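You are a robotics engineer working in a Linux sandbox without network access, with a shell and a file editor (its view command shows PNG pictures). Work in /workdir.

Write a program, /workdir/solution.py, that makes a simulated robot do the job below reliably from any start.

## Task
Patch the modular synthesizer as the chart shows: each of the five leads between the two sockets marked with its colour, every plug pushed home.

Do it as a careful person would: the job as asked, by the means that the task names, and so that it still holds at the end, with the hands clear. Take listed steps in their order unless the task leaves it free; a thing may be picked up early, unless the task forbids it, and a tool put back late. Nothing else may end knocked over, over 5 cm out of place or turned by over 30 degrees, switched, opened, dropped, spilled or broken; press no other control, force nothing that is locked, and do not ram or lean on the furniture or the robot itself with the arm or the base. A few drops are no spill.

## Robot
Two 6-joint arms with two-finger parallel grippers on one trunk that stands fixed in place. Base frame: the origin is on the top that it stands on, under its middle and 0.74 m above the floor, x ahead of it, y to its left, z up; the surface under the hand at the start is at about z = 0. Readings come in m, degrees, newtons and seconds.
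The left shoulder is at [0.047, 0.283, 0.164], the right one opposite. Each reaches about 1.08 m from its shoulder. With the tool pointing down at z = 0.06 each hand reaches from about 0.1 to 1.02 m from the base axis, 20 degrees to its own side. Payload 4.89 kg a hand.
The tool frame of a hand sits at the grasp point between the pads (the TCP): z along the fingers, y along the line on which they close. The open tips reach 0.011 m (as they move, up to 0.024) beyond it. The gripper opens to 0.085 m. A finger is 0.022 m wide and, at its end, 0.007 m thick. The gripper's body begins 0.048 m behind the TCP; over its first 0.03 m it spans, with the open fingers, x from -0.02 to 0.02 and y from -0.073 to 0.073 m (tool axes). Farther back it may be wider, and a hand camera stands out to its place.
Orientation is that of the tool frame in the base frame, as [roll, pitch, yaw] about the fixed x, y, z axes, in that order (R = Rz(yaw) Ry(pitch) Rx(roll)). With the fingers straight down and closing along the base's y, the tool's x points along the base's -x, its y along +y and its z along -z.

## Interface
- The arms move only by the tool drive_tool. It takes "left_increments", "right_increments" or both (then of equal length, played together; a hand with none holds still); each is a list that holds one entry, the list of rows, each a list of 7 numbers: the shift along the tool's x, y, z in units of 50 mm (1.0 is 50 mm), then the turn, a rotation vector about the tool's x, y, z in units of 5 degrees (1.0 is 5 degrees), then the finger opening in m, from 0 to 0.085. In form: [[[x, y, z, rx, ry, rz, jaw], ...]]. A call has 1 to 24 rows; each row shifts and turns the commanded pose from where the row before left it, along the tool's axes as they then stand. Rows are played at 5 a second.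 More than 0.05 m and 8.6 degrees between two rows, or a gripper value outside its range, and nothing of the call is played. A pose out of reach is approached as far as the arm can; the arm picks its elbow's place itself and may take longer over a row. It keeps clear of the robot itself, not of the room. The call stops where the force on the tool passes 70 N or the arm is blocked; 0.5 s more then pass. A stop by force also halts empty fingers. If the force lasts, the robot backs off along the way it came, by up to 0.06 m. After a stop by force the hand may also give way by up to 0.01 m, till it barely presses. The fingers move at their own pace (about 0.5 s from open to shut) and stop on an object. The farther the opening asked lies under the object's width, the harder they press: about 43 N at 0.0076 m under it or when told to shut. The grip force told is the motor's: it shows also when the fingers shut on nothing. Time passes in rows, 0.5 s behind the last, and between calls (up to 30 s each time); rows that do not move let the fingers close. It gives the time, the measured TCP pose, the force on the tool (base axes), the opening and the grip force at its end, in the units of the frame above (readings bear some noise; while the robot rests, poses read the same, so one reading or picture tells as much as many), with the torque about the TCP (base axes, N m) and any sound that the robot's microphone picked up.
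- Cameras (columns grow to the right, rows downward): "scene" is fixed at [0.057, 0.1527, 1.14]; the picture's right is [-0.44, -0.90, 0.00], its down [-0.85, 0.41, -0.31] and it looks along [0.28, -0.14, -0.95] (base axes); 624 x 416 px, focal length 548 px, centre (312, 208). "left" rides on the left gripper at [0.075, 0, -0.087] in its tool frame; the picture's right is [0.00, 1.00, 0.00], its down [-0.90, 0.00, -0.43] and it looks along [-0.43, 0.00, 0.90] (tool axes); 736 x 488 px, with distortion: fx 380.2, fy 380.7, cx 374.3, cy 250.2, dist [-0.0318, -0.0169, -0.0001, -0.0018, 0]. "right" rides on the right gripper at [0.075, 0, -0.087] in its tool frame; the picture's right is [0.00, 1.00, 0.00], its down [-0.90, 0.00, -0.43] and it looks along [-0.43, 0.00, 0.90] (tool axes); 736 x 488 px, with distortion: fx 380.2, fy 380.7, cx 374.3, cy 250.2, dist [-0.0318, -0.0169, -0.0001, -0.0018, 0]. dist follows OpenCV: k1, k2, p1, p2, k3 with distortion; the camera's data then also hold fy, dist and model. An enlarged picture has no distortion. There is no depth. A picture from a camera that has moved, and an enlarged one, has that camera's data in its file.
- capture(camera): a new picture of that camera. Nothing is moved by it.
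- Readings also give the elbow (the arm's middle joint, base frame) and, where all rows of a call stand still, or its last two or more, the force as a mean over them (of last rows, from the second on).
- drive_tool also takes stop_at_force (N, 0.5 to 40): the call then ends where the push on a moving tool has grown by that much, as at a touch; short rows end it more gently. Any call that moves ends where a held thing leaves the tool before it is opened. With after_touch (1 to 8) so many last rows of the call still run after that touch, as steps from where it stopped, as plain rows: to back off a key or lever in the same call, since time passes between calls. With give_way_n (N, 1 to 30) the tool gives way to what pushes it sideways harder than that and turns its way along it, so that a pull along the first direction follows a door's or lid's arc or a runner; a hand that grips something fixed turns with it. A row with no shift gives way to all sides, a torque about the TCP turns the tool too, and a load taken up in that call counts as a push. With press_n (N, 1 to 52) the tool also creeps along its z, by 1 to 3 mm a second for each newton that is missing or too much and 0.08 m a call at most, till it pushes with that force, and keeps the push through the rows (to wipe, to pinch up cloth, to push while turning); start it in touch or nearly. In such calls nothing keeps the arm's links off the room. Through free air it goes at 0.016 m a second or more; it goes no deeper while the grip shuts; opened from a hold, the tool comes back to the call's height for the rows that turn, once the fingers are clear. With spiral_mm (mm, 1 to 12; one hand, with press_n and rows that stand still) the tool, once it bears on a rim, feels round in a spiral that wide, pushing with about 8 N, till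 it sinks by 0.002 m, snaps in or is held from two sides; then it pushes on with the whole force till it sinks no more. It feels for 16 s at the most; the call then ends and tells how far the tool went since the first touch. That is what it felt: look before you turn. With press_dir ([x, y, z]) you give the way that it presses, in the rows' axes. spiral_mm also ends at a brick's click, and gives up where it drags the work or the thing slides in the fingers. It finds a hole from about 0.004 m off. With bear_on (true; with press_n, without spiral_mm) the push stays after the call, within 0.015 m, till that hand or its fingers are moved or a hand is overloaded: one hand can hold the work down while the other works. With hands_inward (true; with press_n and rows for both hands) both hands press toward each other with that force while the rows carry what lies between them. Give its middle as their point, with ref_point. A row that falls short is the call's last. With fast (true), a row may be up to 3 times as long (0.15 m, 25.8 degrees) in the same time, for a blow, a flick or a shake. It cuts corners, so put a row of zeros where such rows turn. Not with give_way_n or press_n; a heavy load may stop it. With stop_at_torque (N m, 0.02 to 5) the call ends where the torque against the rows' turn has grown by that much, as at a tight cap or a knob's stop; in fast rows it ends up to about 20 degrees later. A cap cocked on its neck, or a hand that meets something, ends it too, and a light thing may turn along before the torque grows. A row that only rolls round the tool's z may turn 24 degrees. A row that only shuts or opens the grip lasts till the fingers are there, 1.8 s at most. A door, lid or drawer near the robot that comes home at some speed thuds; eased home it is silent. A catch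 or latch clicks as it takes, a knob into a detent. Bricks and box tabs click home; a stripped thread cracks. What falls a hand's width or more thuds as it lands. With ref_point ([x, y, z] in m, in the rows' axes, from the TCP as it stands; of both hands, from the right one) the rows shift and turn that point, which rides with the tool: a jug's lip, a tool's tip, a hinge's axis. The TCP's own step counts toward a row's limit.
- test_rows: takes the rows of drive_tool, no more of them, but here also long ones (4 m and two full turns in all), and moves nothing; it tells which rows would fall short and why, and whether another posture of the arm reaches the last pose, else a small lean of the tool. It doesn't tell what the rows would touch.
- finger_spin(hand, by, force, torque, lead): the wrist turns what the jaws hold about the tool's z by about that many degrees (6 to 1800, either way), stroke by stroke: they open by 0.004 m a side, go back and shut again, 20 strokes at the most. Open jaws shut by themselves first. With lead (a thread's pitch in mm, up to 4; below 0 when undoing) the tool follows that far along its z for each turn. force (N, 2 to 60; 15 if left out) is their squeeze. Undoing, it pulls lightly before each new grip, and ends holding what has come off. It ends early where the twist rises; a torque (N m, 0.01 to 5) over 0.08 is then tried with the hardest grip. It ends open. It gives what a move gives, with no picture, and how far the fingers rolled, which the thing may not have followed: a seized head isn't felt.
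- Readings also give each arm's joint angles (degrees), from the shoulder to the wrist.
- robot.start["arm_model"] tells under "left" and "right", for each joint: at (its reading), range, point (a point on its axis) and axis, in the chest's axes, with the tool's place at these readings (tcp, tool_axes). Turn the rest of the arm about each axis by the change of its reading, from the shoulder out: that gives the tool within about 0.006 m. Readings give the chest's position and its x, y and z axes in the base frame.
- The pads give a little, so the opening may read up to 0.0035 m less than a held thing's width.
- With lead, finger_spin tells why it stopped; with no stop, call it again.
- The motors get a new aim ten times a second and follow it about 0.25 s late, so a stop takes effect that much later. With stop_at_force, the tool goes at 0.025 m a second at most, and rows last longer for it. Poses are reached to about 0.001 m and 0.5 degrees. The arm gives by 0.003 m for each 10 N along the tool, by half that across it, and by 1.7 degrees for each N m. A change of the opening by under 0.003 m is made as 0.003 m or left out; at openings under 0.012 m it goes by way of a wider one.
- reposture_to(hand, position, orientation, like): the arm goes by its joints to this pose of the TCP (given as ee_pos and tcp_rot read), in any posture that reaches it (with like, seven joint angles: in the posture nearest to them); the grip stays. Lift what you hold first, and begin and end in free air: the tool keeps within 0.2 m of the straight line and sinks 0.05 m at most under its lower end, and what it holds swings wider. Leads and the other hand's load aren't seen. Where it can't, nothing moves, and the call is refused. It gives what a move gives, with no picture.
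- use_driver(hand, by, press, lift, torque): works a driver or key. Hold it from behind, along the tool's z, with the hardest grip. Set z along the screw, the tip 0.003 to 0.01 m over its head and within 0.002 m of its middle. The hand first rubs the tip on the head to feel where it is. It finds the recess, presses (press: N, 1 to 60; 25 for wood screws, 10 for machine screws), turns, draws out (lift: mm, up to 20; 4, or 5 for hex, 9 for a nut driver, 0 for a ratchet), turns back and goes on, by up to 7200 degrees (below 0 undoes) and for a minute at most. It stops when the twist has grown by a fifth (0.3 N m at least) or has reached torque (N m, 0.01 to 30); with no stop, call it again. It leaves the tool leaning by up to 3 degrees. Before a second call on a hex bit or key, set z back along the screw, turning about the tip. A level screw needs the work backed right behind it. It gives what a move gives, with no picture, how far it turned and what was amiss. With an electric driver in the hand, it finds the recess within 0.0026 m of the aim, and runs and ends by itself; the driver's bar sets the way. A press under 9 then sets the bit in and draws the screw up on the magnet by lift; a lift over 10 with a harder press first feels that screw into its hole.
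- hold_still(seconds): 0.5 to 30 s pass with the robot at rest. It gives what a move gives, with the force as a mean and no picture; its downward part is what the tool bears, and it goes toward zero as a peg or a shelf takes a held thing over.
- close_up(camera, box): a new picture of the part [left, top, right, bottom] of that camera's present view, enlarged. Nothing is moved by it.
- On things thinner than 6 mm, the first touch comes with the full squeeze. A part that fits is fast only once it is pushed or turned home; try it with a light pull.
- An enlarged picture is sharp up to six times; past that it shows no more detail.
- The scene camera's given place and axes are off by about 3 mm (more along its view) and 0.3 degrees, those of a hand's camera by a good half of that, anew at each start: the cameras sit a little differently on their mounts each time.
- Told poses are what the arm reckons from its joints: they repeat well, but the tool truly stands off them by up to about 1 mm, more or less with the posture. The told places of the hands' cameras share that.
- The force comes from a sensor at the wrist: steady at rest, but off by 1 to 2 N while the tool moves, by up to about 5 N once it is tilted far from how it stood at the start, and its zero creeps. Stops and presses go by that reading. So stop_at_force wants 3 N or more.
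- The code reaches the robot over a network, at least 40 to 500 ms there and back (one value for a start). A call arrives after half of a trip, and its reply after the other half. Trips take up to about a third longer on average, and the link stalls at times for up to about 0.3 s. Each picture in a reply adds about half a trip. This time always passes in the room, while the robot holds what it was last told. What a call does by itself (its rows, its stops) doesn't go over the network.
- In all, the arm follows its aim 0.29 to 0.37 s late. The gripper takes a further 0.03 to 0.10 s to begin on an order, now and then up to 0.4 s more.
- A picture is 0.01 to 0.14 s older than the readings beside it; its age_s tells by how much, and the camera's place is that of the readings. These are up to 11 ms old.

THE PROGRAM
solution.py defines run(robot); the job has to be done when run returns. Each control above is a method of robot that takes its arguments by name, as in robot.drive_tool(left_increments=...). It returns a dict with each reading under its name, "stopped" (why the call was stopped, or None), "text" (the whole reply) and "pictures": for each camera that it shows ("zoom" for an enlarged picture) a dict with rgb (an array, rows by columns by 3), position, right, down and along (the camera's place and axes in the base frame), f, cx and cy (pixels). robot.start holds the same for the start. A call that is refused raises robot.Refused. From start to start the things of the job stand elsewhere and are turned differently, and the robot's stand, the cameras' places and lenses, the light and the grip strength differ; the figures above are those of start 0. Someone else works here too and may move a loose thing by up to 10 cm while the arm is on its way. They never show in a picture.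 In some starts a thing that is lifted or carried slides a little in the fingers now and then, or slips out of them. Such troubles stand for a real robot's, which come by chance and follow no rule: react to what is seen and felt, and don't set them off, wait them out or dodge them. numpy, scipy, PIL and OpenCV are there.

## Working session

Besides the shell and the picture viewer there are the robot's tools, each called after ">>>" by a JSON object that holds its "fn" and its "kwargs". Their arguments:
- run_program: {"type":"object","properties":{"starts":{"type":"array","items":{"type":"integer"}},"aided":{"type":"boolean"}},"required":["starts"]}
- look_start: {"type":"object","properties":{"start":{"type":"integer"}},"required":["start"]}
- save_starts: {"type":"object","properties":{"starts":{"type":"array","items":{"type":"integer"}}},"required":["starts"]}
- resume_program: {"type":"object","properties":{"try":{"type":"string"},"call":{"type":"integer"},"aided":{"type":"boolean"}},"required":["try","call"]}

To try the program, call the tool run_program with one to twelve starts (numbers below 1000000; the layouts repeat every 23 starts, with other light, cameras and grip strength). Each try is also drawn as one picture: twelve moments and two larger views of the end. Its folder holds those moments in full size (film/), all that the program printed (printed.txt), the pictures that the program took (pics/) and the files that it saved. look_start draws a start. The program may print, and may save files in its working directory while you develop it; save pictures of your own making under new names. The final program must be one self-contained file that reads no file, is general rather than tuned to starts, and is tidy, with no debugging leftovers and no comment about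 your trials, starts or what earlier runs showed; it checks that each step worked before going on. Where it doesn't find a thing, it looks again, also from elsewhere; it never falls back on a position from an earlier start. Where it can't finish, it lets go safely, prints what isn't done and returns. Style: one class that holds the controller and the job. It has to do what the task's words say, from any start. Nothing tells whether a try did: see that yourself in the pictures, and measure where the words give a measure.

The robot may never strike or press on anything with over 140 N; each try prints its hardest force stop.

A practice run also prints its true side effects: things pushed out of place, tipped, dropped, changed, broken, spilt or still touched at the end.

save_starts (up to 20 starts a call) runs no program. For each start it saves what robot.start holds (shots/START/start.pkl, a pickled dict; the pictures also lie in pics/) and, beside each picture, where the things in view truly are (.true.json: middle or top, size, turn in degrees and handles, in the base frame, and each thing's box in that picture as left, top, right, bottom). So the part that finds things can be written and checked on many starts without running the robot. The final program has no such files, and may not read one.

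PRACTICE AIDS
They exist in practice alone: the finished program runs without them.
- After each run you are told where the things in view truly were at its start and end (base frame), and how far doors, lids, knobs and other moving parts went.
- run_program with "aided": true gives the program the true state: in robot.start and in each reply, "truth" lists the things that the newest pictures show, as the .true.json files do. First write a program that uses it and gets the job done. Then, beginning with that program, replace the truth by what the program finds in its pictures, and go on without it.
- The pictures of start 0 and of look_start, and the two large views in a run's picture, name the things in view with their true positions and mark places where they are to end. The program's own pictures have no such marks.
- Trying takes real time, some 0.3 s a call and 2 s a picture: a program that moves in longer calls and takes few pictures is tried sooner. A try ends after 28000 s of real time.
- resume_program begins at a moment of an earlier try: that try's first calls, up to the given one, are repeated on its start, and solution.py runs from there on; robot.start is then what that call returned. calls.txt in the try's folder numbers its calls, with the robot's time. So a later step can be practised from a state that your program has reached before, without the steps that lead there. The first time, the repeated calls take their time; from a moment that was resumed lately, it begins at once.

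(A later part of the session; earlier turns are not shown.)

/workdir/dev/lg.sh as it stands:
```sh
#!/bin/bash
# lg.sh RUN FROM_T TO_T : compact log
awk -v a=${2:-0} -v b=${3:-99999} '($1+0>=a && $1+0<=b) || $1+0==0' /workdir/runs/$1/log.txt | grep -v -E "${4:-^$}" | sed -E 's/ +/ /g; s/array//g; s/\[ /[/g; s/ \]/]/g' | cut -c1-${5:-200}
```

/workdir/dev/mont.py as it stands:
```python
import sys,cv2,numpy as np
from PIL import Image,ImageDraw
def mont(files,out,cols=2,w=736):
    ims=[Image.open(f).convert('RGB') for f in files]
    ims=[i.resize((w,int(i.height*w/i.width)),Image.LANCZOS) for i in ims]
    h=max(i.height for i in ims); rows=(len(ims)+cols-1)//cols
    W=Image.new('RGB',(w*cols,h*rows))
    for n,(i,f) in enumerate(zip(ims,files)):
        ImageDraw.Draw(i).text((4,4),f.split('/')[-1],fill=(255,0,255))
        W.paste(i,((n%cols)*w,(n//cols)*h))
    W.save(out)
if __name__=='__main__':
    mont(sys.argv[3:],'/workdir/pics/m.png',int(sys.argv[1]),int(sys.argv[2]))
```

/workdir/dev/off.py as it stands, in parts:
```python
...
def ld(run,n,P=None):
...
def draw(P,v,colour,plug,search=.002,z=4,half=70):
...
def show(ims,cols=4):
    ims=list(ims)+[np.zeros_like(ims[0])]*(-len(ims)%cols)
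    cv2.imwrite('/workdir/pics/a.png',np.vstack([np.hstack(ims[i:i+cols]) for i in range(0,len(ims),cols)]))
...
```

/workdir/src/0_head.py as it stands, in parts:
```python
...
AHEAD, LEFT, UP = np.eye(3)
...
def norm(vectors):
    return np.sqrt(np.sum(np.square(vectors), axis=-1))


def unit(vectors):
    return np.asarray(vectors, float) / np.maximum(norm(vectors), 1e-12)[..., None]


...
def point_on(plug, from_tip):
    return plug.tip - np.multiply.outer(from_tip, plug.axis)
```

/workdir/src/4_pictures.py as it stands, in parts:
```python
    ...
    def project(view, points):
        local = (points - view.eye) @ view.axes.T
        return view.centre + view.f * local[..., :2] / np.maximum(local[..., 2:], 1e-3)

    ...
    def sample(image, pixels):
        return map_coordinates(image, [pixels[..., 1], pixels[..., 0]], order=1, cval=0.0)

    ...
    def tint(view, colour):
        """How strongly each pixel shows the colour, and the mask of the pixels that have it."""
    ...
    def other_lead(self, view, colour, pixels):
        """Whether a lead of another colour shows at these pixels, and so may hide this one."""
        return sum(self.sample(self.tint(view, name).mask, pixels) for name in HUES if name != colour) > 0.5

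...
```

```bash
cd /workdir; dev/lg.sh 030_start70 1190 1440 'cand|  at |snap|STOP|jaw|slide' 420; grep 'standing 0 ' runs/030_start70/log.txt; grep -i -E 'snap|click' runs/030_start70/calls.txt | head
```

```text
1221.0 LAY 0.143 0 [0.77 -0.64 0.] 1.000
1242.0 INSERT right green 0 [386.83 -163.83 60.28] [0.77 -0.64 0.]
1246.0 hold [(0.83, 14, 6, ([0.2, 0.1, 0.2])), (0.94, 15, 6, ([-0.2, -0.1, 0.7])), (0.88, 14, 6, ([0.3, 0. , -0.]))]
1247.6 probe 1.300 0.000
1302.3 pushed 9:0 11:4 13:4 16:4 17:9 19:14 19:19 24:15 26:19 27:22 27:29 R 28:-2 28:6 28:14 29:21 30:26 30:33 R 28:-2 28:8 28:13 28:21 28:28 30:32 30:38 32:41 R 28:-2 28:7 28:16 28:23 29:30 30:34 31:38 33:41 35:41 41.500
1308.4 hold [(0.73, 10, 6, ([-3.1, 0.1, -7.8]))]
1310.3 probe 1.300 0.000
1364.9 pushed 7:0 9:3 11:6 14:6 17:7 17:12 18:17 19:23 24:19 25:22 26:30 R 26:0 26:10 26:18 26:26 26:32 27:40 R 27:0 27:9 27:18 27:27 28:34 28:40 R 28:2 28:11 28:19 28:27 28:34 28:41 28:46 30:52 42.000
1371.0 hold [(0.64, 8, 5, ([-1.6, 0.4, -2.8])), (0.57, 7, 5, ([-1.4, 0.4, -3.8]))]
1372.8 probe 1.300 0.000
1382.1 probe 3.300 0.000
1391.5 probe -0.700 0.000
1412.5 pushed 7:0 9:4 12:2 15:4 15:8 17:13 20:13 23:14 25:16 26:22 26:28* 41.800
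1417.7 standing 0 (0.86, 18, 3, ([0.32, 0.5 , 1.01]))
1427.5 order [(0.09, 'red'), (0.46, 'yellow'), (-2, 'green'), (0.42, 'blue')]
1434.2 SEARCH [555.36 -305.25 0.] [(([457.74, -266.74, 7.]), ([-0.48, -0.88, 0.]))]
1434.2 choices [(0.8, 'left', ([458., -267., 7.])), (-0.8, 'right', ([458., -267., 7.]))]
1417.7 standing 0 (0.86, 18, 3, array([0.32, 0.5 , 1.01]))
2398.9 standing 0 (1.0, 20, 6, array([-0.03,  0.17,  1.62]))
```

```bash
cd /workdir; grep -E 'snap' runs/030_start70/log.txt | awk '($1>1230 && $1<1420) || ($1>560 && $1<770) || $1>2385' | tr '\n' ';'; grep -E 'INSERT|pushed' runs/030_start70/log.txt | head -12 | cut -c1-260
```

```text
 584.9 snap v052_r; 646.4 snap v053_r; 704.8 snap v054_r;1246.0 snap v077_r;1308.4 snap v078_r;1371.0 snap v079_r;1417.7 snap v080_r;2386.2 snap v137_r;2398.9 snap v138_r;2410.0 snap v139_l;2415.4 snap v140_l;2420.4 snap v141_l; 319.4 INSERT right purple 2 [ 336.76 -163.68   60.28] [ 0.34 -0.94  0.  ]
 338.1 pushed 9:0 10:4 13:4 16:4 17:9 18:14 19:19 24:13 27:13* 29:17* 29:26* 41.900
 428.5 INSERT left purple 3 [336.82 -89.53  60.28] [-0. -1.  0.]
 454.9 pushed 7:0 9:2 10:7 13:7 16:7 16:14 17:16 18:23 22:20 25:19 28:18* 29:23* 41.800
 581.0 INSERT right green 0 [ 386.83 -163.83   60.28] [ 0.64 -0.77  0.  ]
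 640.0 pushed 9:0 10:3 13:3 16:3 17:8 18:13 19:18 23:16 25:18 25:23 26:31 R 27:-0 27:8 27:16 27:24 28:29 28:35 R 28:-2 28:8 28:16 28:23 29:28 30:35 31:39 32:43 R 30:-2 30:8 30:15 30:24 30:29 31:35 32:41 34:44 42.400
 698.7 pushed 9:0 10:6 12:9 15:8 15:15 18:15 19:19 23:16 26:19 26:25 R 26:1 26:7 26:18 27:22 27:30 28:38 R 27:-0 27:9 27:18 27:25 28:32 28:37 29:42 R 29:-1 29:9 29:17 29:25 29:32 30:38 31:44 32:48 42.300
 758.5 pushed 9:0 11:3 13:7 16:5 18:9 19:14 20:18 23:18 26:18 27:24 27:30 R 26:3 26:10 27:18 27:26 27:32 28:36 R 27:2 27:9 27:18 27:25 28:32 28:39 30:44 R 28:-0 28:7 28:16 28:24 29:31 29:37 30:43 32:46 42.000
 916.2 INSERT left green 5 [287.   -15.37  60.28] [0. 1. 0.]
 936.9 pushed 10:0 11:3 12:8 15:9 17:12 17:21 20:17 24:17 27:15 30:15* 31:21* 41.300
1242.0 INSERT right green 0 [ 386.83 -163.83   60.28] [ 0.77 -0.64  0.  ]
1302.3 pushed 9:0 11:4 13:4 16:4 17:9 19:14 19:19 24:15 26:19 27:22 27:29 R 28:-2 28:6 28:14 29:21 30:26 30:33 R 28:-2 28:8 28:13 28:21 28:28 30:32 30:38 32:41 R 28:-2 28:7 28:16 28:23 29:30 30:34 31:38 33:41 35:41 41.500
```

```bash
cd /workdir; cat > /tmp/a.py <<'E'
from off import *
ims=[]
for n in (52,53,54,77,78,79,80,138):
    P,v=ld('030_start70',n)
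    c=P.project(v,P.sockets[0]+.008*UP); half=60; z=3; o=np.round(c-half)
    M=np.array([[z,0,-o[0]*z],[0,z,-o[1]*z]],float)
    im=cv2.warpAffine(np.clip(v.rgb[...,::-1]*1.5,0,255).astype(np.uint8),M,(2*half*z,2*half*z),flags=cv2.INTER_CUBIC)
    cv2.putText(im,str(n),(5,20),0,.7,(255,255,255)); ims.append(im)
show(ims)
E
dev/py /tmp/a.py
```

```text
(no output)
```

View /workdir/pics/a.png

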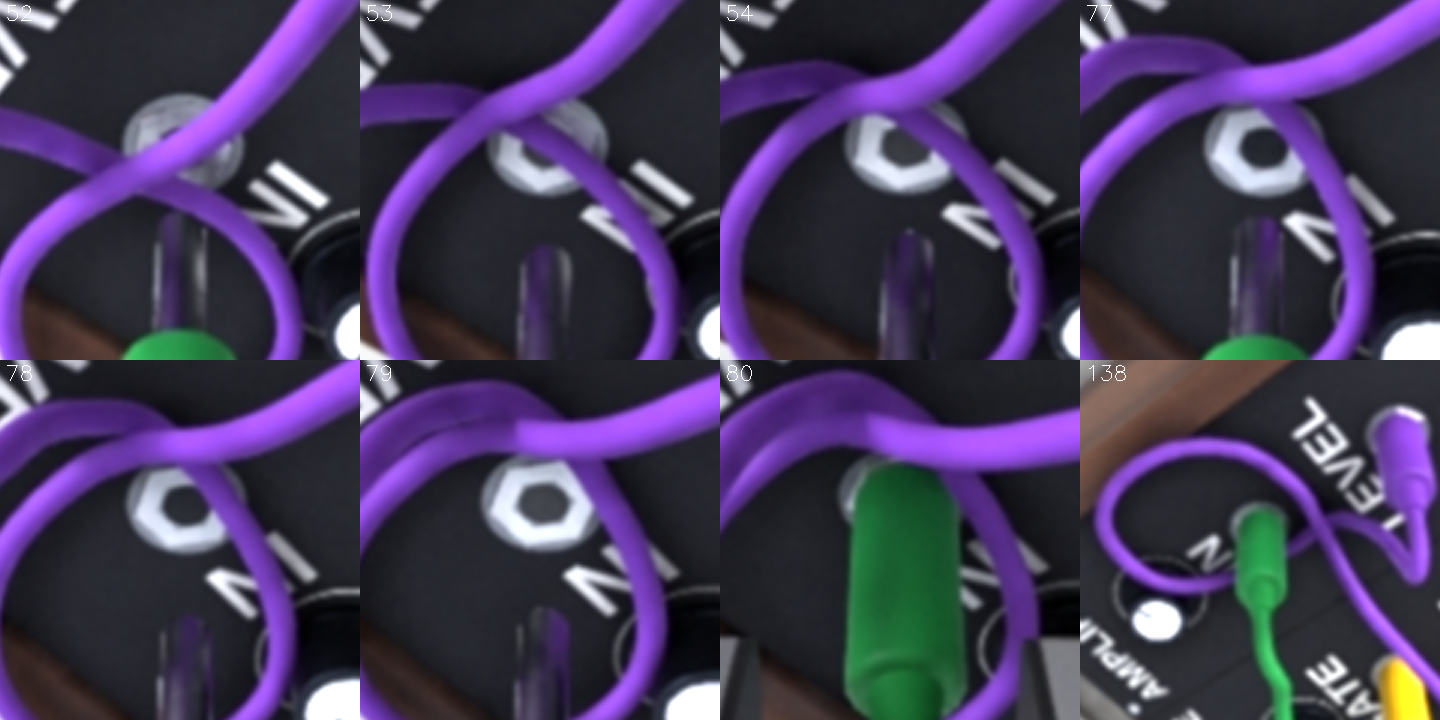

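```bash
cd /workdir; cat > /tmp/a.py <<'E'
from off import *
import sys
from multiprocessing import Pool
def one(f):
    run=f.split('/')[-2]; L=open(f).read().splitlines(); out=[]; ins=None; last=None; holdview=None; probes=0
    for l in L:
        w=l.split()
        if len(w)<2: continue
        if w[1]=='INSERT': ins=(w[2],w[3],int(w[4]))
        if w[1]=='SEIZE': ins=None
        if w[1]=='snap': last=int(w[2][1:4])
        if w[1]=='hold': holdview=last; probes=0
        if w[1]=='probe': probes+=1
        if w[1]=='pushed' and ins:
            F=max(int(re.sub(r'\D','',x.split(':')[1])) for x in w[2:] if ':' in x)
            P,v=ld(run,holdview)
            g=np.stack(np.meshgrid(*[np.arange(-.02,.0201,.001)]*2),-1).reshape(-1,2); pts=P.sockets[ins[2]]+np.column_stack([g,np.full(len(g),.002)])
            o=P.other_lead(v,ins[1],P.project(v,pts)); own=P.sample(P.tint(v,ins[1]).mask,P.project(v,pts))>.5
            out.append((run,holdview,ins,round(1000*norm(g[o]).min(),1) if o.any() else 99,round(1000*norm(g[own]).min(),1) if own.any() else 99,F,'*' in l,probes,l.count(' R ')))
    return out
R=sum(Pool(8).map(one,[f for f in sorted(glob.glob('/workdir/runs/0*_start*/log.txt')) if f.split('/')[-2][:3] in('022','025','030')]),[])
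print(len(R))
for r in sorted(R,key=lambda r:r[3]):
    if r[3]<9 or r[4]<9 or r[5]>38 or not r[6]: print(r)
E
dev/py /tmp/a.py
```

```text
355
('022_start28', 77, ('right', 'yellow', 4), np.float64(0.0), 99, 22, True, 3, 0)
('022_start29', 103, ('right', 'blue', 7), np.float64(0.0), 99, 26, True, 2, 0)
('022_start33', 84, ('right', 'yellow', 11), np.float64(0.0), 99, 22, True, 1, 0)
('022_start34', 93, ('right', 'blue', 7), np.float64(0.0), 99, 24, True, 1, 0)
('030_start70', 52, ('right', 'green', 0), np.float64(0.0), 99, 44, False, 1, 3)
('030_start72', 103, ('left', 'blue', 9), np.float64(0.0), 99, 23, True, 1, 0)
('030_start73', 77, ('right', 'yellow', 4), np.float64(0.0), 99, 26, True, 1, 0)
('025_start49', 100, ('left', 'blue', 10), np.float64(1.0), 99, 20, True, 10, 0)
('025_start56', 36, ('right', 'green', 2), np.float64(1.0), 99, 23, True, 1, 0)
('030_start70', 53, ('right', 'green', 0), np.float64(1.0), 99, 48, False, 1, 3)
('022_start24', 85, ('right', 'yellow', 4), np.float64(1.4), 99, 25, True, 1, 0)
('025_start53', 52, ('right', 'green', 2), np.float64(2.2), 99, 24, True, 1, 0)
('030_start70', 54, ('right', 'green', 0), np.float64(4.0), 99, 46, False, 1, 3)
('022_start25', 36, ('right', 'green', 2), np.float64(4.1), 99, 23, True, 1, 0)
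('022_start31', 36, ('right', 'green', 2), np.float64(4.1), 99, 23, True, 1, 0)
('030_start70', 78, ('right', 'green', 0), np.float64(4.1), 99, 52, False, 1, 3)
('025_start54', 36, ('right', 'green', 2), np.float64(4.5), np.float64(9.9), 25, True, 1, 0)
('025_start55', 45, ('right', 'green', 0), np.float64(4.5), 99, 28, True, 1, 0)
('030_start70', 77, ('right', 'green', 0), np.float64(5.0), 99, 41, False, 1, 3)
('030_start72', 55, ('right', 'green', 0), np.float64(5.0), 99, 23, True, 1, 0)
('030_start74', 159, ('right', 'red', 10), np.float64(5.4), 99, 22, True, 1, 0)
('030_start70', 120, ('left', 'yellow', 11), np.float64(7.2), 99, 26, True, 1, 0)
('025_start52', 108, ('left', 'yellow', 11), np.float64(7.6), 99, 24, True, 1, 0)
('030_start74', 150, ('left', 'red', 12), np.float64(7.8), 99, 27, True, 1, 0)
('030_start70', 79, ('right', 'green', 0), np.float64(8.0), 99, 28, True, 3, 0)
('025_start49', 52, ('right', 'green', 1), np.float64(8.1), 99, 22, True, 1, 0)
('025_start57', 118, ('right', 'blue', 7), np.float64(8.1), 99, 21, True, 1, 0)
('022_start24', 22, ('right', 'purple', 1), 99, 99, 49, False, 21, 3)
('022_start31', 86, ('right', 'yellow', 4), 99, 99, 41, False, 17, 2)
('025_start54', 20, ('right', 'purple', 1), 99, np.float64(8.5), 26, True, 1, 0)
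('030_start71', 38, ('left', 'purple', 1), 99, np.float64(4.0), 23, True, 1, 0)
```

```bash
cd /workdir; dev/lg.sh 030_start74 320 470 '  at |slide|probe|STOP|jaw|standing|pushed|hold |seen|down|cand (red|yellow|blue|purple)' 190 | head -60
```

```text
 332.1 snap v032_l
 343.0 order [(0.34, 'red'), (0.61, 'yellow'), (0.0, 'green'), (0.67, 'blue')]
 343.0 choices [(0.23, 'left', ([497., 221., 7.])), (0.09, 'left', ([446., 230., 7.])), (1.58, 'right', ([497., 221., 7.])), (1.66, 'right', ([446., 230., 7.]))]
 350.9 snap v033_l
 353.6 snap v034_l
 353.6 cand green [450.95 275.16 7.36] [-0.14 -0.99 0.06] 1.367 0.567 0.519 13 [-0.27 0.91]
 353.6 cand green [497.86 265.73 6.72] [-0.05 -1. -0.01] 1.317 0.517 0.630 16 [0.1 0.97]
 353.6 choices [(0.09, 'left', ([445., 232., 7.])), (0.0, 'left', ([495., 222., 7.]))]
 353.6 PICK left green [494.81 221.83 7.] [-0.06 -1. 0.]
 357.5 grip 0.000 0.030 [0. 0. 1.] [-0. -0. -1.]
 359.4 snap v035_l
 359.4 still (0.40, 10, ([0.81, -1.72, -0.01]))
 375.7 order [(0.34, 'red'), (0.61, 'yellow'), (0.0, 'green'), (0.67, 'blue')]
 375.7 choices [(0.09, 'left', ([445., 232., 7.])), (0.0, 'left', ([495., 222., 7.])), (1.66, 'right', ([445., 232., 7.])), (1.35, 'right', ([495., 222., 7.]))]
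 381.9 snap v036_l
 384.4 snap v037_l
 388.3 snap v038_l
 390.8 snap v039_l
 398.4 snap v040_l
 401.1 snap v041_l
 401.1 cand green [451.75 277.77 6.76] [-0.2 -0.97 0.13] 1.400 0.600 0.565 12 [0.12 2.18]
 401.1 cand green [495.54 266.51 10.01] [-0.29 -0.92 0.28] 1.376 0.642 0.783 17 [0.02 0.86]
 401.1 choices [(0.09, 'left', ([445., 231., 7.])), (0.0, 'left', ([496., 224., 7.]))]
 401.1 PICK left green [495.99 223.55 7.] [-0.05 -1. 0.]
 408.8 grip 0.000 0.030 [0. 0. 1.] [-0. -0. -1.]
 410.9 snap v042_l
 410.9 still (0.37, 9, ([-0.21, -3.67, -0.]))
 427.4 order [(0.22, 'red'), (0.61, 'yellow'), (0.0, 'green'), (0.59, 'blue')]
 427.4 choices [(0.09, 'left', ([445., 231., 7.])), (0.0, 'left', ([496., 224., 7.])), (1.79, 'right', ([445., 231., 7.])), (1.35, 'right', ([496., 224., 7.]))]
 433.5 snap v043_l
 436.0 snap v044_l
 436.0 cand green [497.32 264.91 4.63] [-0.04 -1. 0.04] 1.168 0.405 0.444 11 [0.01 0.5]
 436.0 cand green [494.53 263.29 -2.12] [0.15 -0.56 0.81] 0.990 0.719 0.174 3 [-0.15 -0.11]
 436.0 cand green [497.61 265.09 7.37] [0.08 -0.89 0.44] 1.165 0.462 0.261 5 [-0.12 0.46]
 443.0 snap v045_l
 445.6 snap v046_l
 445.6 cand green [497.28 268.35 8.05] [-0.15 -0.96 0.22] 1.400 0.602 0.696 15 [-0.23 1.89]
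 445.6 cand green [451. 273.79 6.94] [-0.13 -0.99 -0.03] 1.081 0.281 0.407 10 [0.11 -0.]
 445.6 cand green [451.11 275.16 7.06] [-0.16 -0.98 0.06] 1.225 0.425 0.391 8 [-0.04 0.02]
 445.6 cand green [450.74 272.81 7.53] [-0.13 -0.99 -0.] 1.075 0.275 0.444 11 [0.26 -0.11]
 445.6 cand green [451.05 274.94 7.26] [-0.16 -0.99 0.06] 1.224 0.424 0.391 8 [-0.02 0.03]
 445.6 cand green [451.81 287.28 -5.99] [0.03 -0.09 1.] 0.422 0.903 0.222 5 [-0.04 0.15]
 445.6 choices [(0.33, 'left', ([496., 220., 7.]))]
 445.6 PICK left green [495.66 220.43 7.] [-0.05 -1. 0.]
 452.4 grip 0.227 0.030 [0. 0. 1.] [-0.01 -0.17 -0.98]
 454.4 snap v047_l
 454.4 still (0.44, 11, ([-0.66, 1.99, 0.09]))
 469.3 order [(0.24, 'red'), (0.55, 'yellow'), (0.0, 'green'), (0.67, 'blue')]
 469.3 choices [(0.33, 'left', ([496., 220., 7.])), (1.72, 'right', ([496., 220., 7.]))]
right_finger_force: 0.1
right_joint angles: [-46.3, -26.9, 0.0, 108.3, 81.3, 89.9, 43.9]
right_elbow: [-0.0681, -0.276, 0.543]
left joints allow a turn about the tool's z of: [100.0, -250.0]
chest position: [0.0001, -0.0003, 0.164]
chest axes: [[1.0, 0.0, 0.0], [0.0, 1.0, 0.0], [0.0, 0.0, 1.0]]
right_finger_force: 0.1
right_joint angles: [-46.3, -26.9, 0.0, 108.3, 81.3, 89.9, 43.9]
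right_elbow: [-0.0681, -0.276, 0.543]
left joints allow a turn about the tool's z of: [100.0, -240.0]
chest position: [0.0001, -0.0003, 0.164]
```

```bash
cd /workdir; cat > /tmp/a.py <<'E'
from off import *
ims=[]
for n in (33,35,42):
    P,v=ld('030_start74',n)
    plug=Record(tip=np.array([.4954,.2217,.007]),axis=unit([-.05,-1,0]))
    ims.append(draw(P,v,'green',plug,z=4,half=55))
    w=Record(**vars(v)); t=P.tint(v,'green'); w.rgb=np.dstack([t.mask*100,t.strength*8,t.strength*0]); ims.append(draw(P,w,'green',plug,z=4,half=55))
    c=np.round(P.project(v,point_on(plug,.044))).astype(int); print(P.white,v.rgb[c[1],c[0]],t.strength[c[1],c[0]],v.rgb[c[1],c[0]+30])
show([ims[i] for i in (0,2,4,1,3,5)],3)
E
dev/py /tmp/a.py
```

```text
{'left': array([0.96, 1.01, 1.03], dtype=float32), 'right': array([0.96, 1.01, 1.03], dtype=float32)} [ 3.72 20.16  7.94] 14.523879 [21.29 21.   21.45]
{'left': array([0.96, 1.01, 1.03], dtype=float32), 'right': array([0.96, 1.01, 1.03], dtype=float32)} [ 5.01 19.11  7.95] 11.651698 [20.38 20.79 19.92]
{'left': array([0.96, 1.01, 1.03], dtype=float32), 'right': array([0.96, 1.01, 1.03], dtype=float32)} [ 3.44 17.77  6.36] 11.747194 [21.68 23.29 20.84]
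```

View /workdir/pics/a.png

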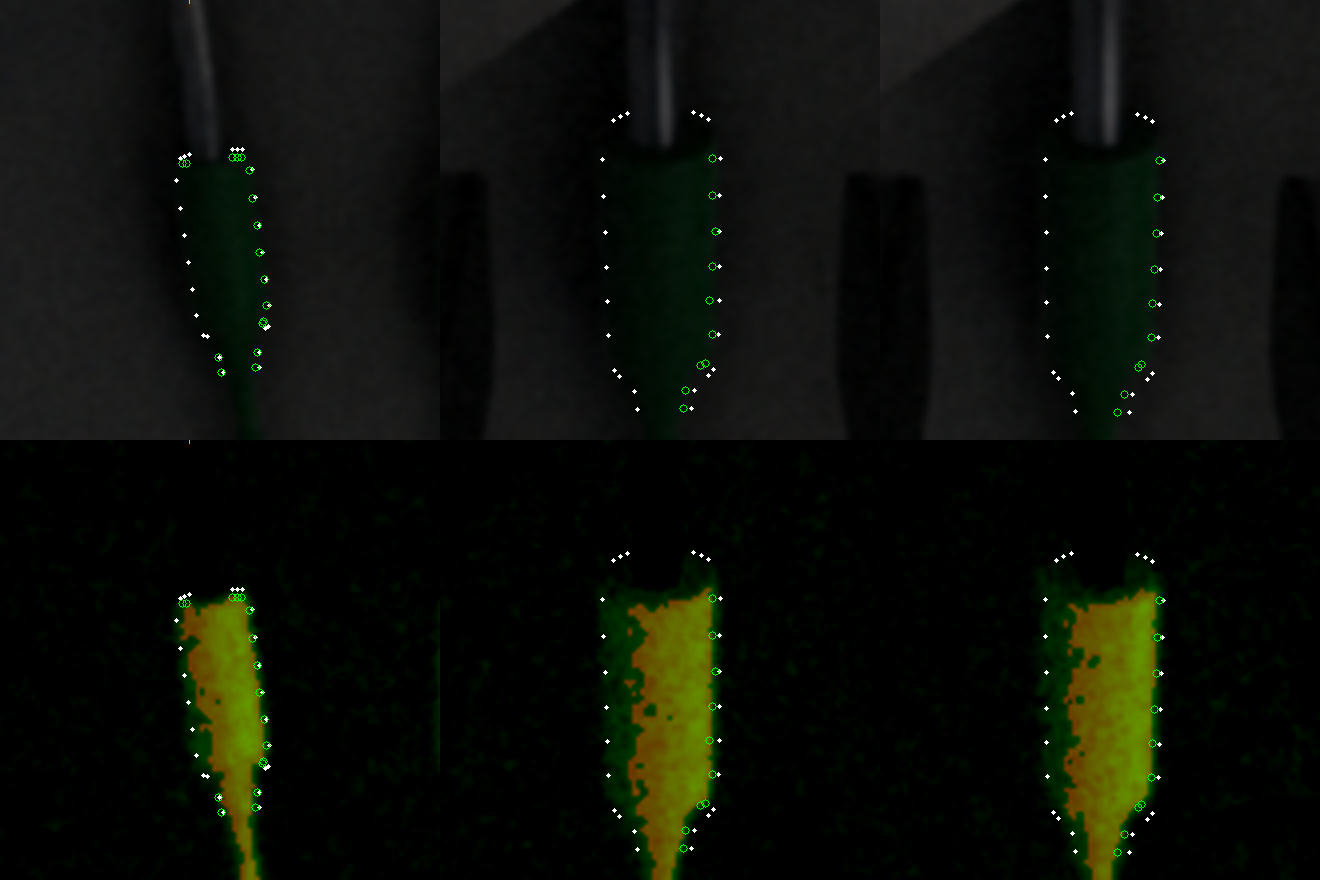

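```bash
cd /workdir; cat > /tmp/a.py <<'E'
from off import *
from multiprocessing import Pool
def one(d):
    run=d.split('/')[-1]; out=''
    for h in 'lr':
        fs=sorted(glob.glob(d+'/v*_%s.pkl'%h))[2::6][:6]; R=[]
        for f in fs:
            try: P,v=ld(run,int(f.split('/')[-1][1:4]))
            except Exception as e: continue
            r,g,b=cv2.split(v.rgb); a=r-(g+b)/2; bb=(g-b)*.866; val=cv2.blur(v.rgb.max(axis=2),(7,7))
            ch=np.hypot(a,bb); row=[np.median(val)]
            for lo,hi in ((3,15),(15,30),(30,60),(60,120)):
                m=(val>lo)&(val<=hi); row.append(np.median(ch[m]) if m.sum()>2000 else np.nan)
            R.append(row)
        R=np.array(R); out+=' %s val %3.0f-%3.0f chroma %s'%(h,R[:,0].min(),R[:,0].max(),' '.join('%4.1f'%x for x in np.nanmedian(R[:,1:],axis=0)))
    return run+out
import warnings; warnings.simplefilter('ignore')
print('\n'.join(Pool(8).map(one,[d for d in sorted(glob.glob('/workdir/runs/0*_start*')) if d.split('/')[-1][:3] in('017','022','025','030')])))
E
dev/py /tmp/a.py
```

```text
017_start0 l val  61-139 chroma  1.2  1.9  3.9  5.0 r val  59-173 chroma  1.6  3.5  4.2  6.4
017_start1 l val  46-115 chroma  1.2  2.0  3.0  2.3 r val  51-112 chroma  1.1  2.5  3.1  1.8
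017_start10 l val  31-110 chroma  0.8  3.0  3.3  2.2 r val  48-160 chroma  1.5  2.5  4.1  3.5
017_start11 l val  69-149 chroma  0.9  1.3  3.2  4.1 r val  72-162 chroma  1.4  2.1  3.6  4.4
017_start2 l val  56-130 chroma  0.9  2.1  2.6  2.1 r val  73-160 chroma  1.0  2.3  3.4  3.1
017_start3 l val  42-104 chroma  1.7  3.5  3.3  1.4 r val  33-139 chroma  1.8  3.0  3.7  2.3
017_start4 l val  36-129 chroma  1.1  3.6  2.8  3.5 r val  72-172 chroma  0.8  2.2  4.1  4.1
017_start5 l val  44-120 chroma  1.0  2.3  3.4  2.1 r val  41-143 chroma  1.3  2.4  3.4  2.7
017_start6 l val  54-128 chroma  0.7  1.3  3.7  2.8 r val  66-138 chroma  1.3  2.4  3.3  3.0
017_start7 l val  62-125 chroma  1.2  1.8  3.6  1.5 r val  63-138 chroma  1.7  2.8  3.8  2.9
017_start8 l val  40-101 chroma  1.7  2.6  3.5  1.6 r val  54-117 chroma  1.3  2.3  3.6  1.9
017_start9 l val  52-158 chroma  1.0  2.4  3.7  3.7 r val  49-156 chroma  2.2  2.0  3.8  4.0
022_start23 l val  47-154 chroma  1.7  2.4  5.2  4.5 r val  80-152 chroma  1.2  2.3  4.2  4.3
022_start24 l val  64-127 chroma  0.8  1.7  3.0  3.0 r val  67-123 chroma  1.1  2.1  3.0  3.1
022_start25 l val  51-135 chroma  1.2  2.7  2.9  2.8 r val  64-123 chroma  1.6  2.7  4.0  2.3
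022_start26 l val  48-120 chroma  1.5  2.9  4.1  2.2 r val  54-140 chroma  1.1  2.5  3.5  3.1
022_start27 l val  32-115 chroma  0.9  3.0  3.2  3.5 r val  60-146 chroma  1.7  2.9  4.2  5.7
022_start28 l val  49-145 chroma  0.9  1.9  2.9  2.7 r val  45-125 chroma  1.0  2.2  3.0  2.6
022_start29 l val  39-141 chroma  1.2  2.5  4.1  4.0 r val  75-140 chroma  0.8  1.5  2.4  2.5
022_start30 l val  57-117 chroma  1.6  2.2  4.3  1.5 r val  62-120 chroma  1.8  2.9  4.1  2.6
022_start31 l val  35-120 chroma  1.7  3.3  4.6  3.7 r val  39-130 chroma  1.4  2.4  3.6  3.9
022_start32 l val  48-124 chroma  0.9  1.5  2.7  2.2 r val  48-135 chroma  1.1  2.0  2.8  2.9
022_start33 l val  33-124 chroma  0.6  2.2  2.3  3.0 r val  48-153 chroma  1.7  2.4  3.9  4.0
022_start34 l val  59-137 chroma  1.1  2.1  3.6  4.3 r val  73-151 chroma  1.6  2.8  4.5  5.2
025_start46 l val  35-118 chroma  0.8  2.3  2.6  2.4 r val  64-135 chroma  1.1  2.2  2.8  2.1
025_start47 l val  46-144 chroma  1.9  2.7  4.5  3.3 r val  47-137 chroma  1.5  2.6  4.1  3.3
025_start48 l val  81-188 chroma  1.9  2.3  4.0  5.7 r val  58-145 chroma  1.9  2.5  4.8  6.1
025_start49 l val  37-137 chroma  1.3  2.9  3.5  3.6 r val  57-148 chroma  1.4  2.3  3.8  3.5
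025_start50 l val  54-126 chroma  1.1  2.4  2.5  1.9 r val  53-119 chroma  1.0  2.3  2.7  2.1
025_start51 l val  55-124 chroma  1.1  1.8  3.1  2.0 r val  47-111 chroma  1.4  2.4  3.5  1.4
025_start52 l val  31-107 chroma  1.5  2.6  3.3  1.9 r val  59-122 chroma  1.9  3.1  3.5  2.8
025_start53 l val  47-111 chroma  1.5  2.6  3.6  2.1 r val  68-113 chroma  1.0  2.4  2.9  2.2
025_start54 l val  52-106 chroma  0.8  3.2  3.3  2.3 r val  50-122 chroma  0.7  2.2  3.1  1.7
025_start55 l val  49-167 chroma  1.2  1.7  3.6  3.3 r val  87-178 chroma  1.1  1.8  3.0  4.1
025_start56 l val  71-145 chroma  1.4  2.1  4.3  2.4 r val  79-158 chroma  1.1  1.9  3.5  3.2
025_start57 l val  39-135 chroma  0.6  1.8  2.9  2.9 r val  61-139 chroma  1.4  2.8  3.6  3.1
030_start69 l val  36-138 chroma  1.5  3.1  3.8  4.9 r val  54-111 chroma  1.1  2.2  3.1  3.1
030_start70 l val  73-162 chroma  1.2  1.8  4.1  4.0 r val  66-158 chroma  1.6  2.5  4.9  4.9
030_start71 l val  36-125 chroma  1.1  2.5  2.8  2.3 r val  63-123 chroma  1.1  2.3  3.2  1.9
030_start72 l val  59-135 chroma  1.5  3.1  4.3  2.8 r val  67-138 chroma  1.5  2.9  4.1  2.3
030_start73 l val  70-155 chroma  1.1  1.3  3.2  3.5 r val  74-151 chroma  0.6  1.0  3.0  3.9
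030_start74 l val  11- 30 chroma  1.0  1.1  1.1  nan r val  38-108 chroma  1.6  2.8  4.2  3.0
030_start75 l val  52-110 chroma  0.9  1.5  3.4  2.2 r val  41-116 chroma  1.0  2.9  2.7  2.8
030_start76 l val  65-146 chroma  1.5  2.1  3.8  3.3 r val  78-186 chroma  0.9  1.7  3.6  4.3
030_start77 l val  58-139 chroma  1.4  2.0  3.5  2.8 r val  74-156 chroma  2.0  2.7  4.3  3.1
030_start78 l val  53-112 chroma  1.2  2.2  3.3  1.9 r val  65-110 chroma  1.6  2.6  3.6  2.3
030_start79 l val  29-105 chroma  1.4  2.6  3.6  2.0 r val  65-112 chroma  1.8  2.4  3.8  2.9
030_start80 l val  39-134 chroma  1.3  2.0  3.6  3.7 r val  65-163 chroma  1.4  2.7  3.5  2.2
```

>>> {"fn": "save_starts", "kwargs": {"starts": [74,2300,2301,2302,2303,2304,2305,2306,2307,2308,2309,2310,2311,2323,2324,2325,2326,2327,2328,2329]}}

```text
shots/74: start.pkl, pics/000_scene.true.json, pics/000_right.true.json, pics/000_left.true.json
shots/2300: start.pkl, pics/000_scene.true.json, pics/000_right.true.json, pics/000_left.true.json
shots/2301: start.pkl, pics/000_scene.true.json, pics/000_right.true.json, pics/000_left.true.json
shots/2302: start.pkl, pics/000_scene.true.json, pics/000_right.true.json, pics/000_left.true.json
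shots/2303: start.pkl, pics/000_scene.true.json, pics/000_right.true.json, pics/000_left.true.json
shots/2304: start.pkl, pics/000_scene.true.json, pics/000_right.true.json, pics/000_left.true.json
shots/2305: start.pkl, pics/000_scene.true.json, pics/000_right.true.json, pics/000_left.true.json
shots/2306: start.pkl, pics/000_scene.true.json, pics/000_right.true.json, pics/000_left.true.json
shots/2307: start.pkl, pics/000_scene.true.json, pics/000_right.true.json, pics/000_left.true.json
shots/2308: start.pkl, pics/000_scene.true.json, pics/000_right.true.json, pics/000_left.true.json
shots/2309: start.pkl, pics/000_scene.true.json, pics/000_right.true.json, pics/000_left.true.json
shots/2310: start.pkl, pics/000_scene.true.json, pics/000_right.true.json, pics/000_left.true.json
shots/2311: start.pkl, pics/000_scene.true.json, pics/000_right.true.json, pics/000_left.true.json
shots/2323: start.pkl, pics/000_scene.true.json, pics/000_right.true.json, pics/000_left.true.json
shots/2324: start.pkl, pics/000_scene.true.json, pics/000_right.true.json, pics/000_left.true.json
shots/2325: start.pkl, pics/000_scene.true.json, pics/000_right.true.json, pics/000_left.true.json
shots/2326: start.pkl, pics/000_scene.true.json, pics/000_right.true.json, pics/000_left.true.json
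shots/2327: start.pkl, pics/000_scene.true.json, pics/000_right.true.json, pics/000_left.true.json
shots/2328: start.pkl, pics/000_scene.true.json, pics/000_right.true.json, pics/000_left.true.json
shots/2329: start.pkl, pics/000_scene.true.json, pics/000_right.true.json, pics/000_left.true.json
```

```bash
cd /workdir; ls shots | tr '\n' ' '; python3 dev/mont.py 3 480 runs/030_start74/pics/000_{left,right,scene}.png $(ls runs/030_start74/pics/*_left.png | sed -n '2p;5p;20p')
```

```text
0 1 10 11 2 2300 2301 2302 2303 2304 2305 2306 2307 2308 2309 2310 2311 2323 2324 2325 2326 2327 2328 2329 3 4 5 6 7 74 8 9 
```

View /workdir/pics/m.png

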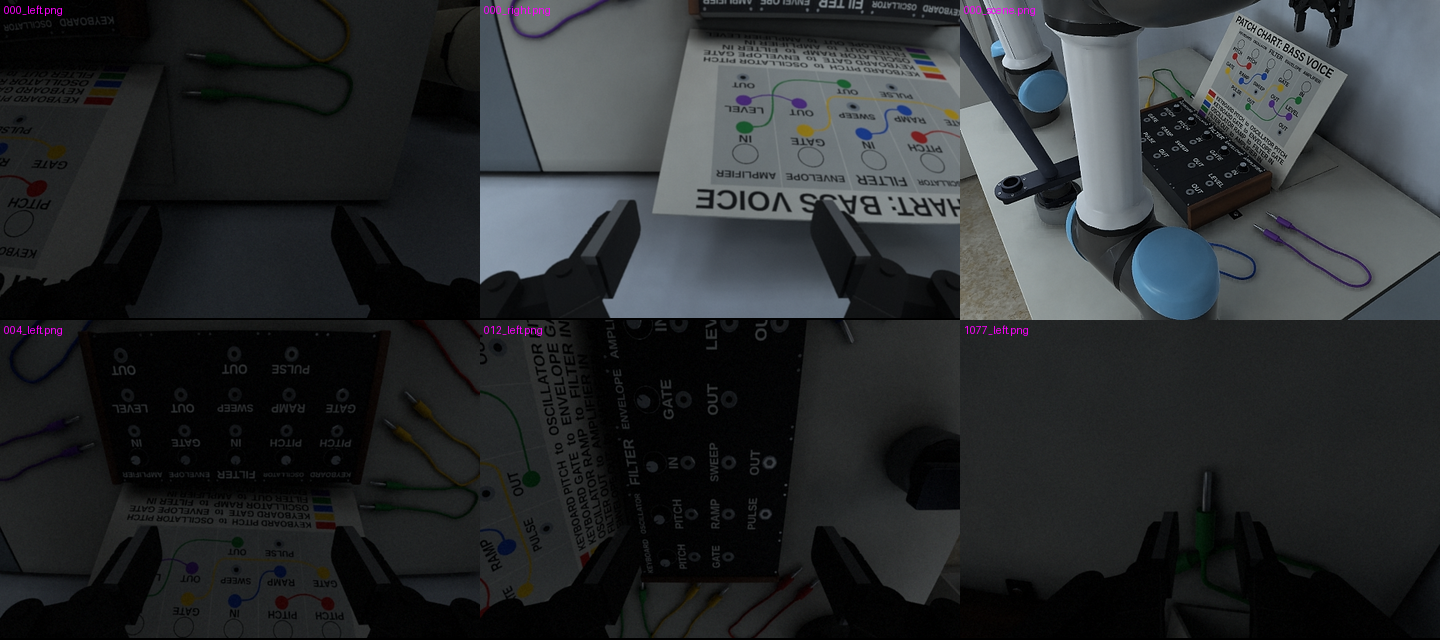

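>>> {"fn": "save_starts", "kwargs": {"starts": [2330,2331,2332,2333,2334,2346,2347,2348,2349,2350,2351,2352,2353,2354,2355,2356,2357,2369,2370,2371]}}

```text
shots/2330: start.pkl, pics/000_scene.true.json, pics/000_right.true.json, pics/000_left.true.json
shots/2331: start.pkl, pics/000_scene.true.json, pics/000_right.true.json, pics/000_left.true.json
shots/2332: start.pkl, pics/000_scene.true.json, pics/000_right.true.json, pics/000_left.true.json
shots/2333: start.pkl, pics/000_scene.true.json, pics/000_right.true.json, pics/000_left.true.json
shots/2334: start.pkl, pics/000_scene.true.json, pics/000_right.true.json, pics/000_left.true.json
shots/2346: start.pkl, pics/000_scene.true.json, pics/000_right.true.json, pics/000_left.true.json
shots/2347: start.pkl, pics/000_scene.true.json, pics/000_right.true.json, pics/000_left.true.json
shots/2348: start.pkl, pics/000_scene.true.json, pics/000_right.true.json, pics/000_left.true.json
shots/2349: start.pkl, pics/000_scene.true.json, pics/000_right.true.json, pics/000_left.true.json
shots/2350: start.pkl, pics/000_scene.true.json, pics/000_right.true.json, pics/000_left.true.json
shots/2351: start.pkl, pics/000_scene.true.json, pics/000_right.true.json, pics/000_left.true.json
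shots/2352: start.pkl, pics/000_scene.true.json, pics/000_right.true.json, pics/000_left.true.json
shots/2353: start.pkl, pics/000_scene.true.json, pics/000_right.true.json, pics/000_left.true.json
shots/2354: start.pkl, pics/000_scene.true.json, pics/000_right.true.json, pics/000_left.true.json
shots/2355: start.pkl, pics/000_scene.true.json, pics/000_right.true.json, pics/000_left.true.json
shots/2356: start.pkl, pics/000_scene.true.json, pics/000_right.true.json, pics/000_left.true.json
shots/2357: start.pkl, pics/000_scene.true.json, pics/000_right.true.json, pics/000_left.true.json
shots/2369: start.pkl, pics/000_scene.true.json, pics/000_right.true.json, pics/000_left.true.json
shots/2370: start.pkl, pics/000_scene.true.json, pics/000_right.true.json, pics/000_left.true.json
shots/2371: start.pkl, pics/000_scene.true.json, pics/000_right.true.json, pics/000_left.true.json
```

>>> {"fn": "save_starts", "kwargs": {"starts": [2372,2373,2374,2375,2376,2377,2378,2379,2380,2392,2393,2394,2395,2396,2397,2398,2399,2400,2401,2402]}}

```text
shots/2372: start.pkl, pics/000_scene.true.json, pics/000_right.true.json, pics/000_left.true.json
shots/2373: start.pkl, pics/000_scene.true.json, pics/000_right.true.json, pics/000_left.true.json
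shots/2374: start.pkl, pics/000_scene.true.json, pics/000_right.true.json, pics/000_left.true.json
shots/2375: start.pkl, pics/000_scene.true.json, pics/000_right.true.json, pics/000_left.true.json
shots/2376: start.pkl, pics/000_scene.true.json, pics/000_right.true.json, pics/000_left.true.json
shots/2377: start.pkl, pics/000_scene.true.json, pics/000_right.true.json, pics/000_left.true.json
shots/2378: start.pkl, pics/000_scene.true.json, pics/000_right.true.json, pics/000_left.true.json
shots/2379: start.pkl, pics/000_scene.true.json, pics/000_right.true.json, pics/000_left.true.json
shots/2380: start.pkl, pics/000_scene.true.json, pics/000_right.true.json, pics/000_left.true.json
shots/2392: start.pkl, pics/000_scene.true.json, pics/000_right.true.json, pics/000_left.true.json
shots/2393: start.pkl, pics/000_scene.true.json, pics/000_right.true.json, pics/000_left.true.json
shots/2394: start.pkl, pics/000_scene.true.json, pics/000_right.true.json, pics/000_left.true.json
shots/2395: start.pkl, pics/000_scene.true.json, pics/000_right.true.json, pics/000_left.true.json
shots/2396: start.pkl, pics/000_scene.true.json, pics/000_right.true.json, pics/000_left.true.json
start 2397: the simulator could not run this start; take another
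shots/2398: start.pkl, pics/000_scene.true.json, pics/000_right.true.json, pics/000_left.true.json
shots/2399: start.pkl, pics/000_scene.true.json, pics/000_right.true.json, pics/000_left.true.json
shots/2400: start.pkl, pics/000_scene.true.json, pics/000_right.true.json, pics/000_left.true.json
shots/2401: start.pkl, pics/000_scene.true.json, pics/000_right.true.json, pics/000_left.true.json
shots/2402: start.pkl, pics/000_scene.true.json, pics/000_right.true.json, pics/000_left.true.json
```

>>> {"fn": "save_starts", "kwargs": {"starts": [2403,2415,2416,2417,2418,2419,2420,2421,2422,2423,2424,2425,2426,2438,2439,2440,2441,2442,2443,2444]}}

```text
shots/2403: start.pkl, pics/000_scene.true.json, pics/000_right.true.json, pics/000_left.true.json
shots/2415: start.pkl, pics/000_scene.true.json, pics/000_right.true.json, pics/000_left.true.json
shots/2416: start.pkl, pics/000_scene.true.json, pics/000_right.true.json, pics/000_left.true.json
shots/2417: start.pkl, pics/000_scene.true.json, pics/000_right.true.json, pics/000_left.true.json
shots/2418: start.pkl, pics/000_scene.true.json, pics/000_right.true.json, pics/000_left.true.json
shots/2419: start.pkl, pics/000_scene.true.json, pics/000_right.true.json, pics/000_left.true.json
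shots/2420: start.pkl, pics/000_scene.true.json, pics/000_right.true.json, pics/000_left.true.json
shots/2421: start.pkl, pics/000_scene.true.json, pics/000_right.true.json, pics/000_left.true.json
shots/2422: start.pkl, pics/000_scene.true.json, pics/000_right.true.json, pics/000_left.true.json
shots/2423: start.pkl, pics/000_scene.true.json, pics/000_right.true.json, pics/000_left.true.json
shots/2424: start.pkl, pics/000_scene.true.json, pics/000_right.true.json, pics/000_left.true.json
shots/2425: start.pkl, pics/000_scene.true.json, pics/000_right.true.json, pics/000_left.true.json
shots/2426: start.pkl, pics/000_scene.true.json, pics/000_right.true.json, pics/000_left.true.json
shots/2438: start.pkl, pics/000_scene.true.json, pics/000_right.true.json, pics/000_left.true.json
shots/2439: start.pkl, pics/000_scene.true.json, pics/000_right.true.json, pics/000_left.true.json
shots/2440: start.pkl, pics/000_scene.true.json, pics/000_right.true.json, pics/000_left.true.json
shots/2441: start.pkl, pics/000_scene.true.json, pics/000_right.true.json, pics/000_left.true.json
shots/2442: start.pkl, pics/000_scene.true.json, pics/000_right.true.json, pics/000_left.true.json
shots/2443: start.pkl, pics/000_scene.true.json, pics/000_right.true.json, pics/000_left.true.json
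shots/2444: start.pkl, pics/000_scene.true.json, pics/000_right.true.json, pics/000_left.true.json
```

>>> {"fn": "save_starts", "kwargs": {"starts": [2445,2446,2447,2448,2449,2461,2462,2463,2464,2465,2466,2467,2468,2469,2470,2471,2472,2484,2485,2486]}}

```text
shots/2445: start.pkl, pics/000_scene.true.json, pics/000_right.true.json, pics/000_left.true.json
shots/2446: start.pkl, pics/000_scene.true.json, pics/000_right.true.json, pics/000_left.true.json
shots/2447: start.pkl, pics/000_scene.true.json, pics/000_right.true.json, pics/000_left.true.json
shots/2448: start.pkl, pics/000_scene.true.json, pics/000_right.true.json, pics/000_left.true.json
shots/2449: start.pkl, pics/000_scene.true.json, pics/000_right.true.json, pics/000_left.true.json
shots/2461: start.pkl, pics/000_scene.true.json, pics/000_right.true.json, pics/000_left.true.json
shots/2462: start.pkl, pics/000_scene.true.json, pics/000_right.true.json, pics/000_left.true.json
shots/2463: start.pkl, pics/000_scene.true.json, pics/000_right.true.json, pics/000_left.true.json
shots/2464: start.pkl, pics/000_scene.true.json, pics/000_right.true.json, pics/000_left.true.json
shots/2465: start.pkl, pics/000_scene.true.json, pics/000_right.true.json, pics/000_left.true.json
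shots/2466: start.pkl, pics/000_scene.true.json, pics/000_right.true.json, pics/000_left.true.json
shots/2467: start.pkl, pics/000_scene.true.json, pics/000_right.true.json, pics/000_left.true.json
shots/2468: start.pkl, pics/000_scene.true.json, pics/000_right.true.json, pics/000_left.true.json
shots/2469: start.pkl, pics/000_scene.true.json, pics/000_right.true.json, pics/000_left.true.json
shots/2470: start.pkl, pics/000_scene.true.json, pics/000_right.true.json, pics/000_left.true.json
shots/2471: start.pkl, pics/000_scene.true.json, pics/000_right.true.json, pics/000_left.true.json
shots/2472: start.pkl, pics/000_scene.true.json, pics/000_right.true.json, pics/000_left.true.json
shots/2484: start.pkl, pics/000_scene.true.json, pics/000_right.true.json, pics/000_left.true.json
shots/2485: start.pkl, pics/000_scene.true.json, pics/000_right.true.json, pics/000_left.true.json
shots/2486: start.pkl, pics/000_scene.true.json, pics/000_right.true.json, pics/000_left.true.json
```

```bash
cd /workdir; cat > /tmp/a.py <<'E'
import glob,cv2,numpy as np
R=[]
for f in glob.glob('/workdir/shots/*/pics/000_left.png')+glob.glob('/workdir/shots/*/pics/000_right.png'):
    im=cv2.imread(f)[...,::-1].astype(np.float32); v=im.max(axis=2); g=im.mean(axis=2)
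    px=cv2.blur(im,(5,5))[::4,::4].reshape(-1,3); val=px.max(axis=1); gr=px[(px.min(axis=1)>.5*val)&(val>np.median(val))]
    w=np.median(gr/gr.mean(axis=1,keepdims=True),axis=0)
    hp=g-cv2.GaussianBlur(g,(0,0),1.5); gx=np.hypot(cv2.Sobel(g,5,1,0),cv2.Sobel(g,5,0,1)); gb=cv2.GaussianBlur(g,(0,0),2); gy=np.hypot(cv2.Sobel(gb,5,1,0),cv2.Sobel(gb,5,0,1))
    R.append((f[15:].replace('/pics/000','')[:-4],np.percentile(v,80),(v>=250).mean()*100,np.abs(w-1).max()*100,np.median(np.abs(hp))*1.48,np.percentile(gx,99.5)/np.percentile(gy,99.5),np.percentile(v,2)))
print(len(R))
for k,n in enumerate('p80 sat% cast noise sharp black'.split(),1):
    S=sorted(R,key=lambda r:r[k]); print(n,'med %.1f'%S[len(S)//2][k],'| low',' '.join('%s:%.1f'%(r[0],r[k]) for r in S[:7]),'| high',' '.join('%s:%.1f'%(r[0],r[k]) for r in S[-7:]))
E
python3 /tmp/a.py
```

```text
222
p80 med 142.0 | low 74_left:34.0 2351_left:95.0 2304_left:103.0 2421_left:105.0 2424_left:107.0 2354_left:108.0 8_right:108.0 | high 2446_right:187.0 2349_right:189.0 2423_left:192.0 2402_right:199.0 2374_right:200.0 2447_right:210.0 2349_left:221.0
sat% med 0.0 | low 3_left:0.0 2472_left:0.0 2421_left:0.0 2396_left:0.0 2304_left:0.0 2378_left:0.0 2401_left:0.0 | high 2423_left:0.0 2374_right:0.0 2349_left:1.4 2347_right:1.9 2402_right:2.9 2447_right:3.7 4_right:3.8
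cast med 3.5 | low 2303_left:0.3 8_right:0.3 1_right:0.3 9_right:0.4 2369_left:0.4 2373_left:0.5 2425_left:0.5 | high 2302_left:11.6 2466_left:11.7 2423_right:12.2 2423_left:13.2 2472_left:14.0 2305_left:14.5 2464_left:16.5
noise med 1.5 | low 2471_left:0.6 2310_left:0.7 2449_left:0.7 2466_left:0.7 2448_left:0.7 2393_left:0.7 2421_left:0.8 | high 3_right:2.8 2442_right:2.9 2310_right:2.9 2439_right:2.9 2449_right:3.0 2461_right:3.0 0_right:3.0
sharp med 2.5 | low 2485_left:1.6 2443_left:1.8 2348_left:1.8 2425_right:1.8 2355_left:1.8 2465_left:1.8 2305_left:1.8 | high 2398_left:3.6 2445_right:3.6 2472_right:3.6 2330_left:3.7 2349_left:3.7 2393_right:3.8 6_left:4.1
black med 15.0 | low 74_left:1.0 2351_left:6.0 2486_left:9.0 2424_left:9.0 2395_left:9.0 2331_left:9.0 2311_left:9.0 | high 11_right:26.0 2374_right:26.0 2447_right:27.0 2402_right:27.0 2349_left:28.0 2420_right:28.0 2349_right:28.0
```

```bash
cd /workdir; python3 dev/mont.py 3 480 shots/2349/pics/000_left.png shots/2447/pics/000_right.png shots/2464/pics/000_left.png shots/2305/pics/000_left.png shots/2485/pics/000_left.png shots/2351/pics/000_left.png
```

```text
(no output)
```

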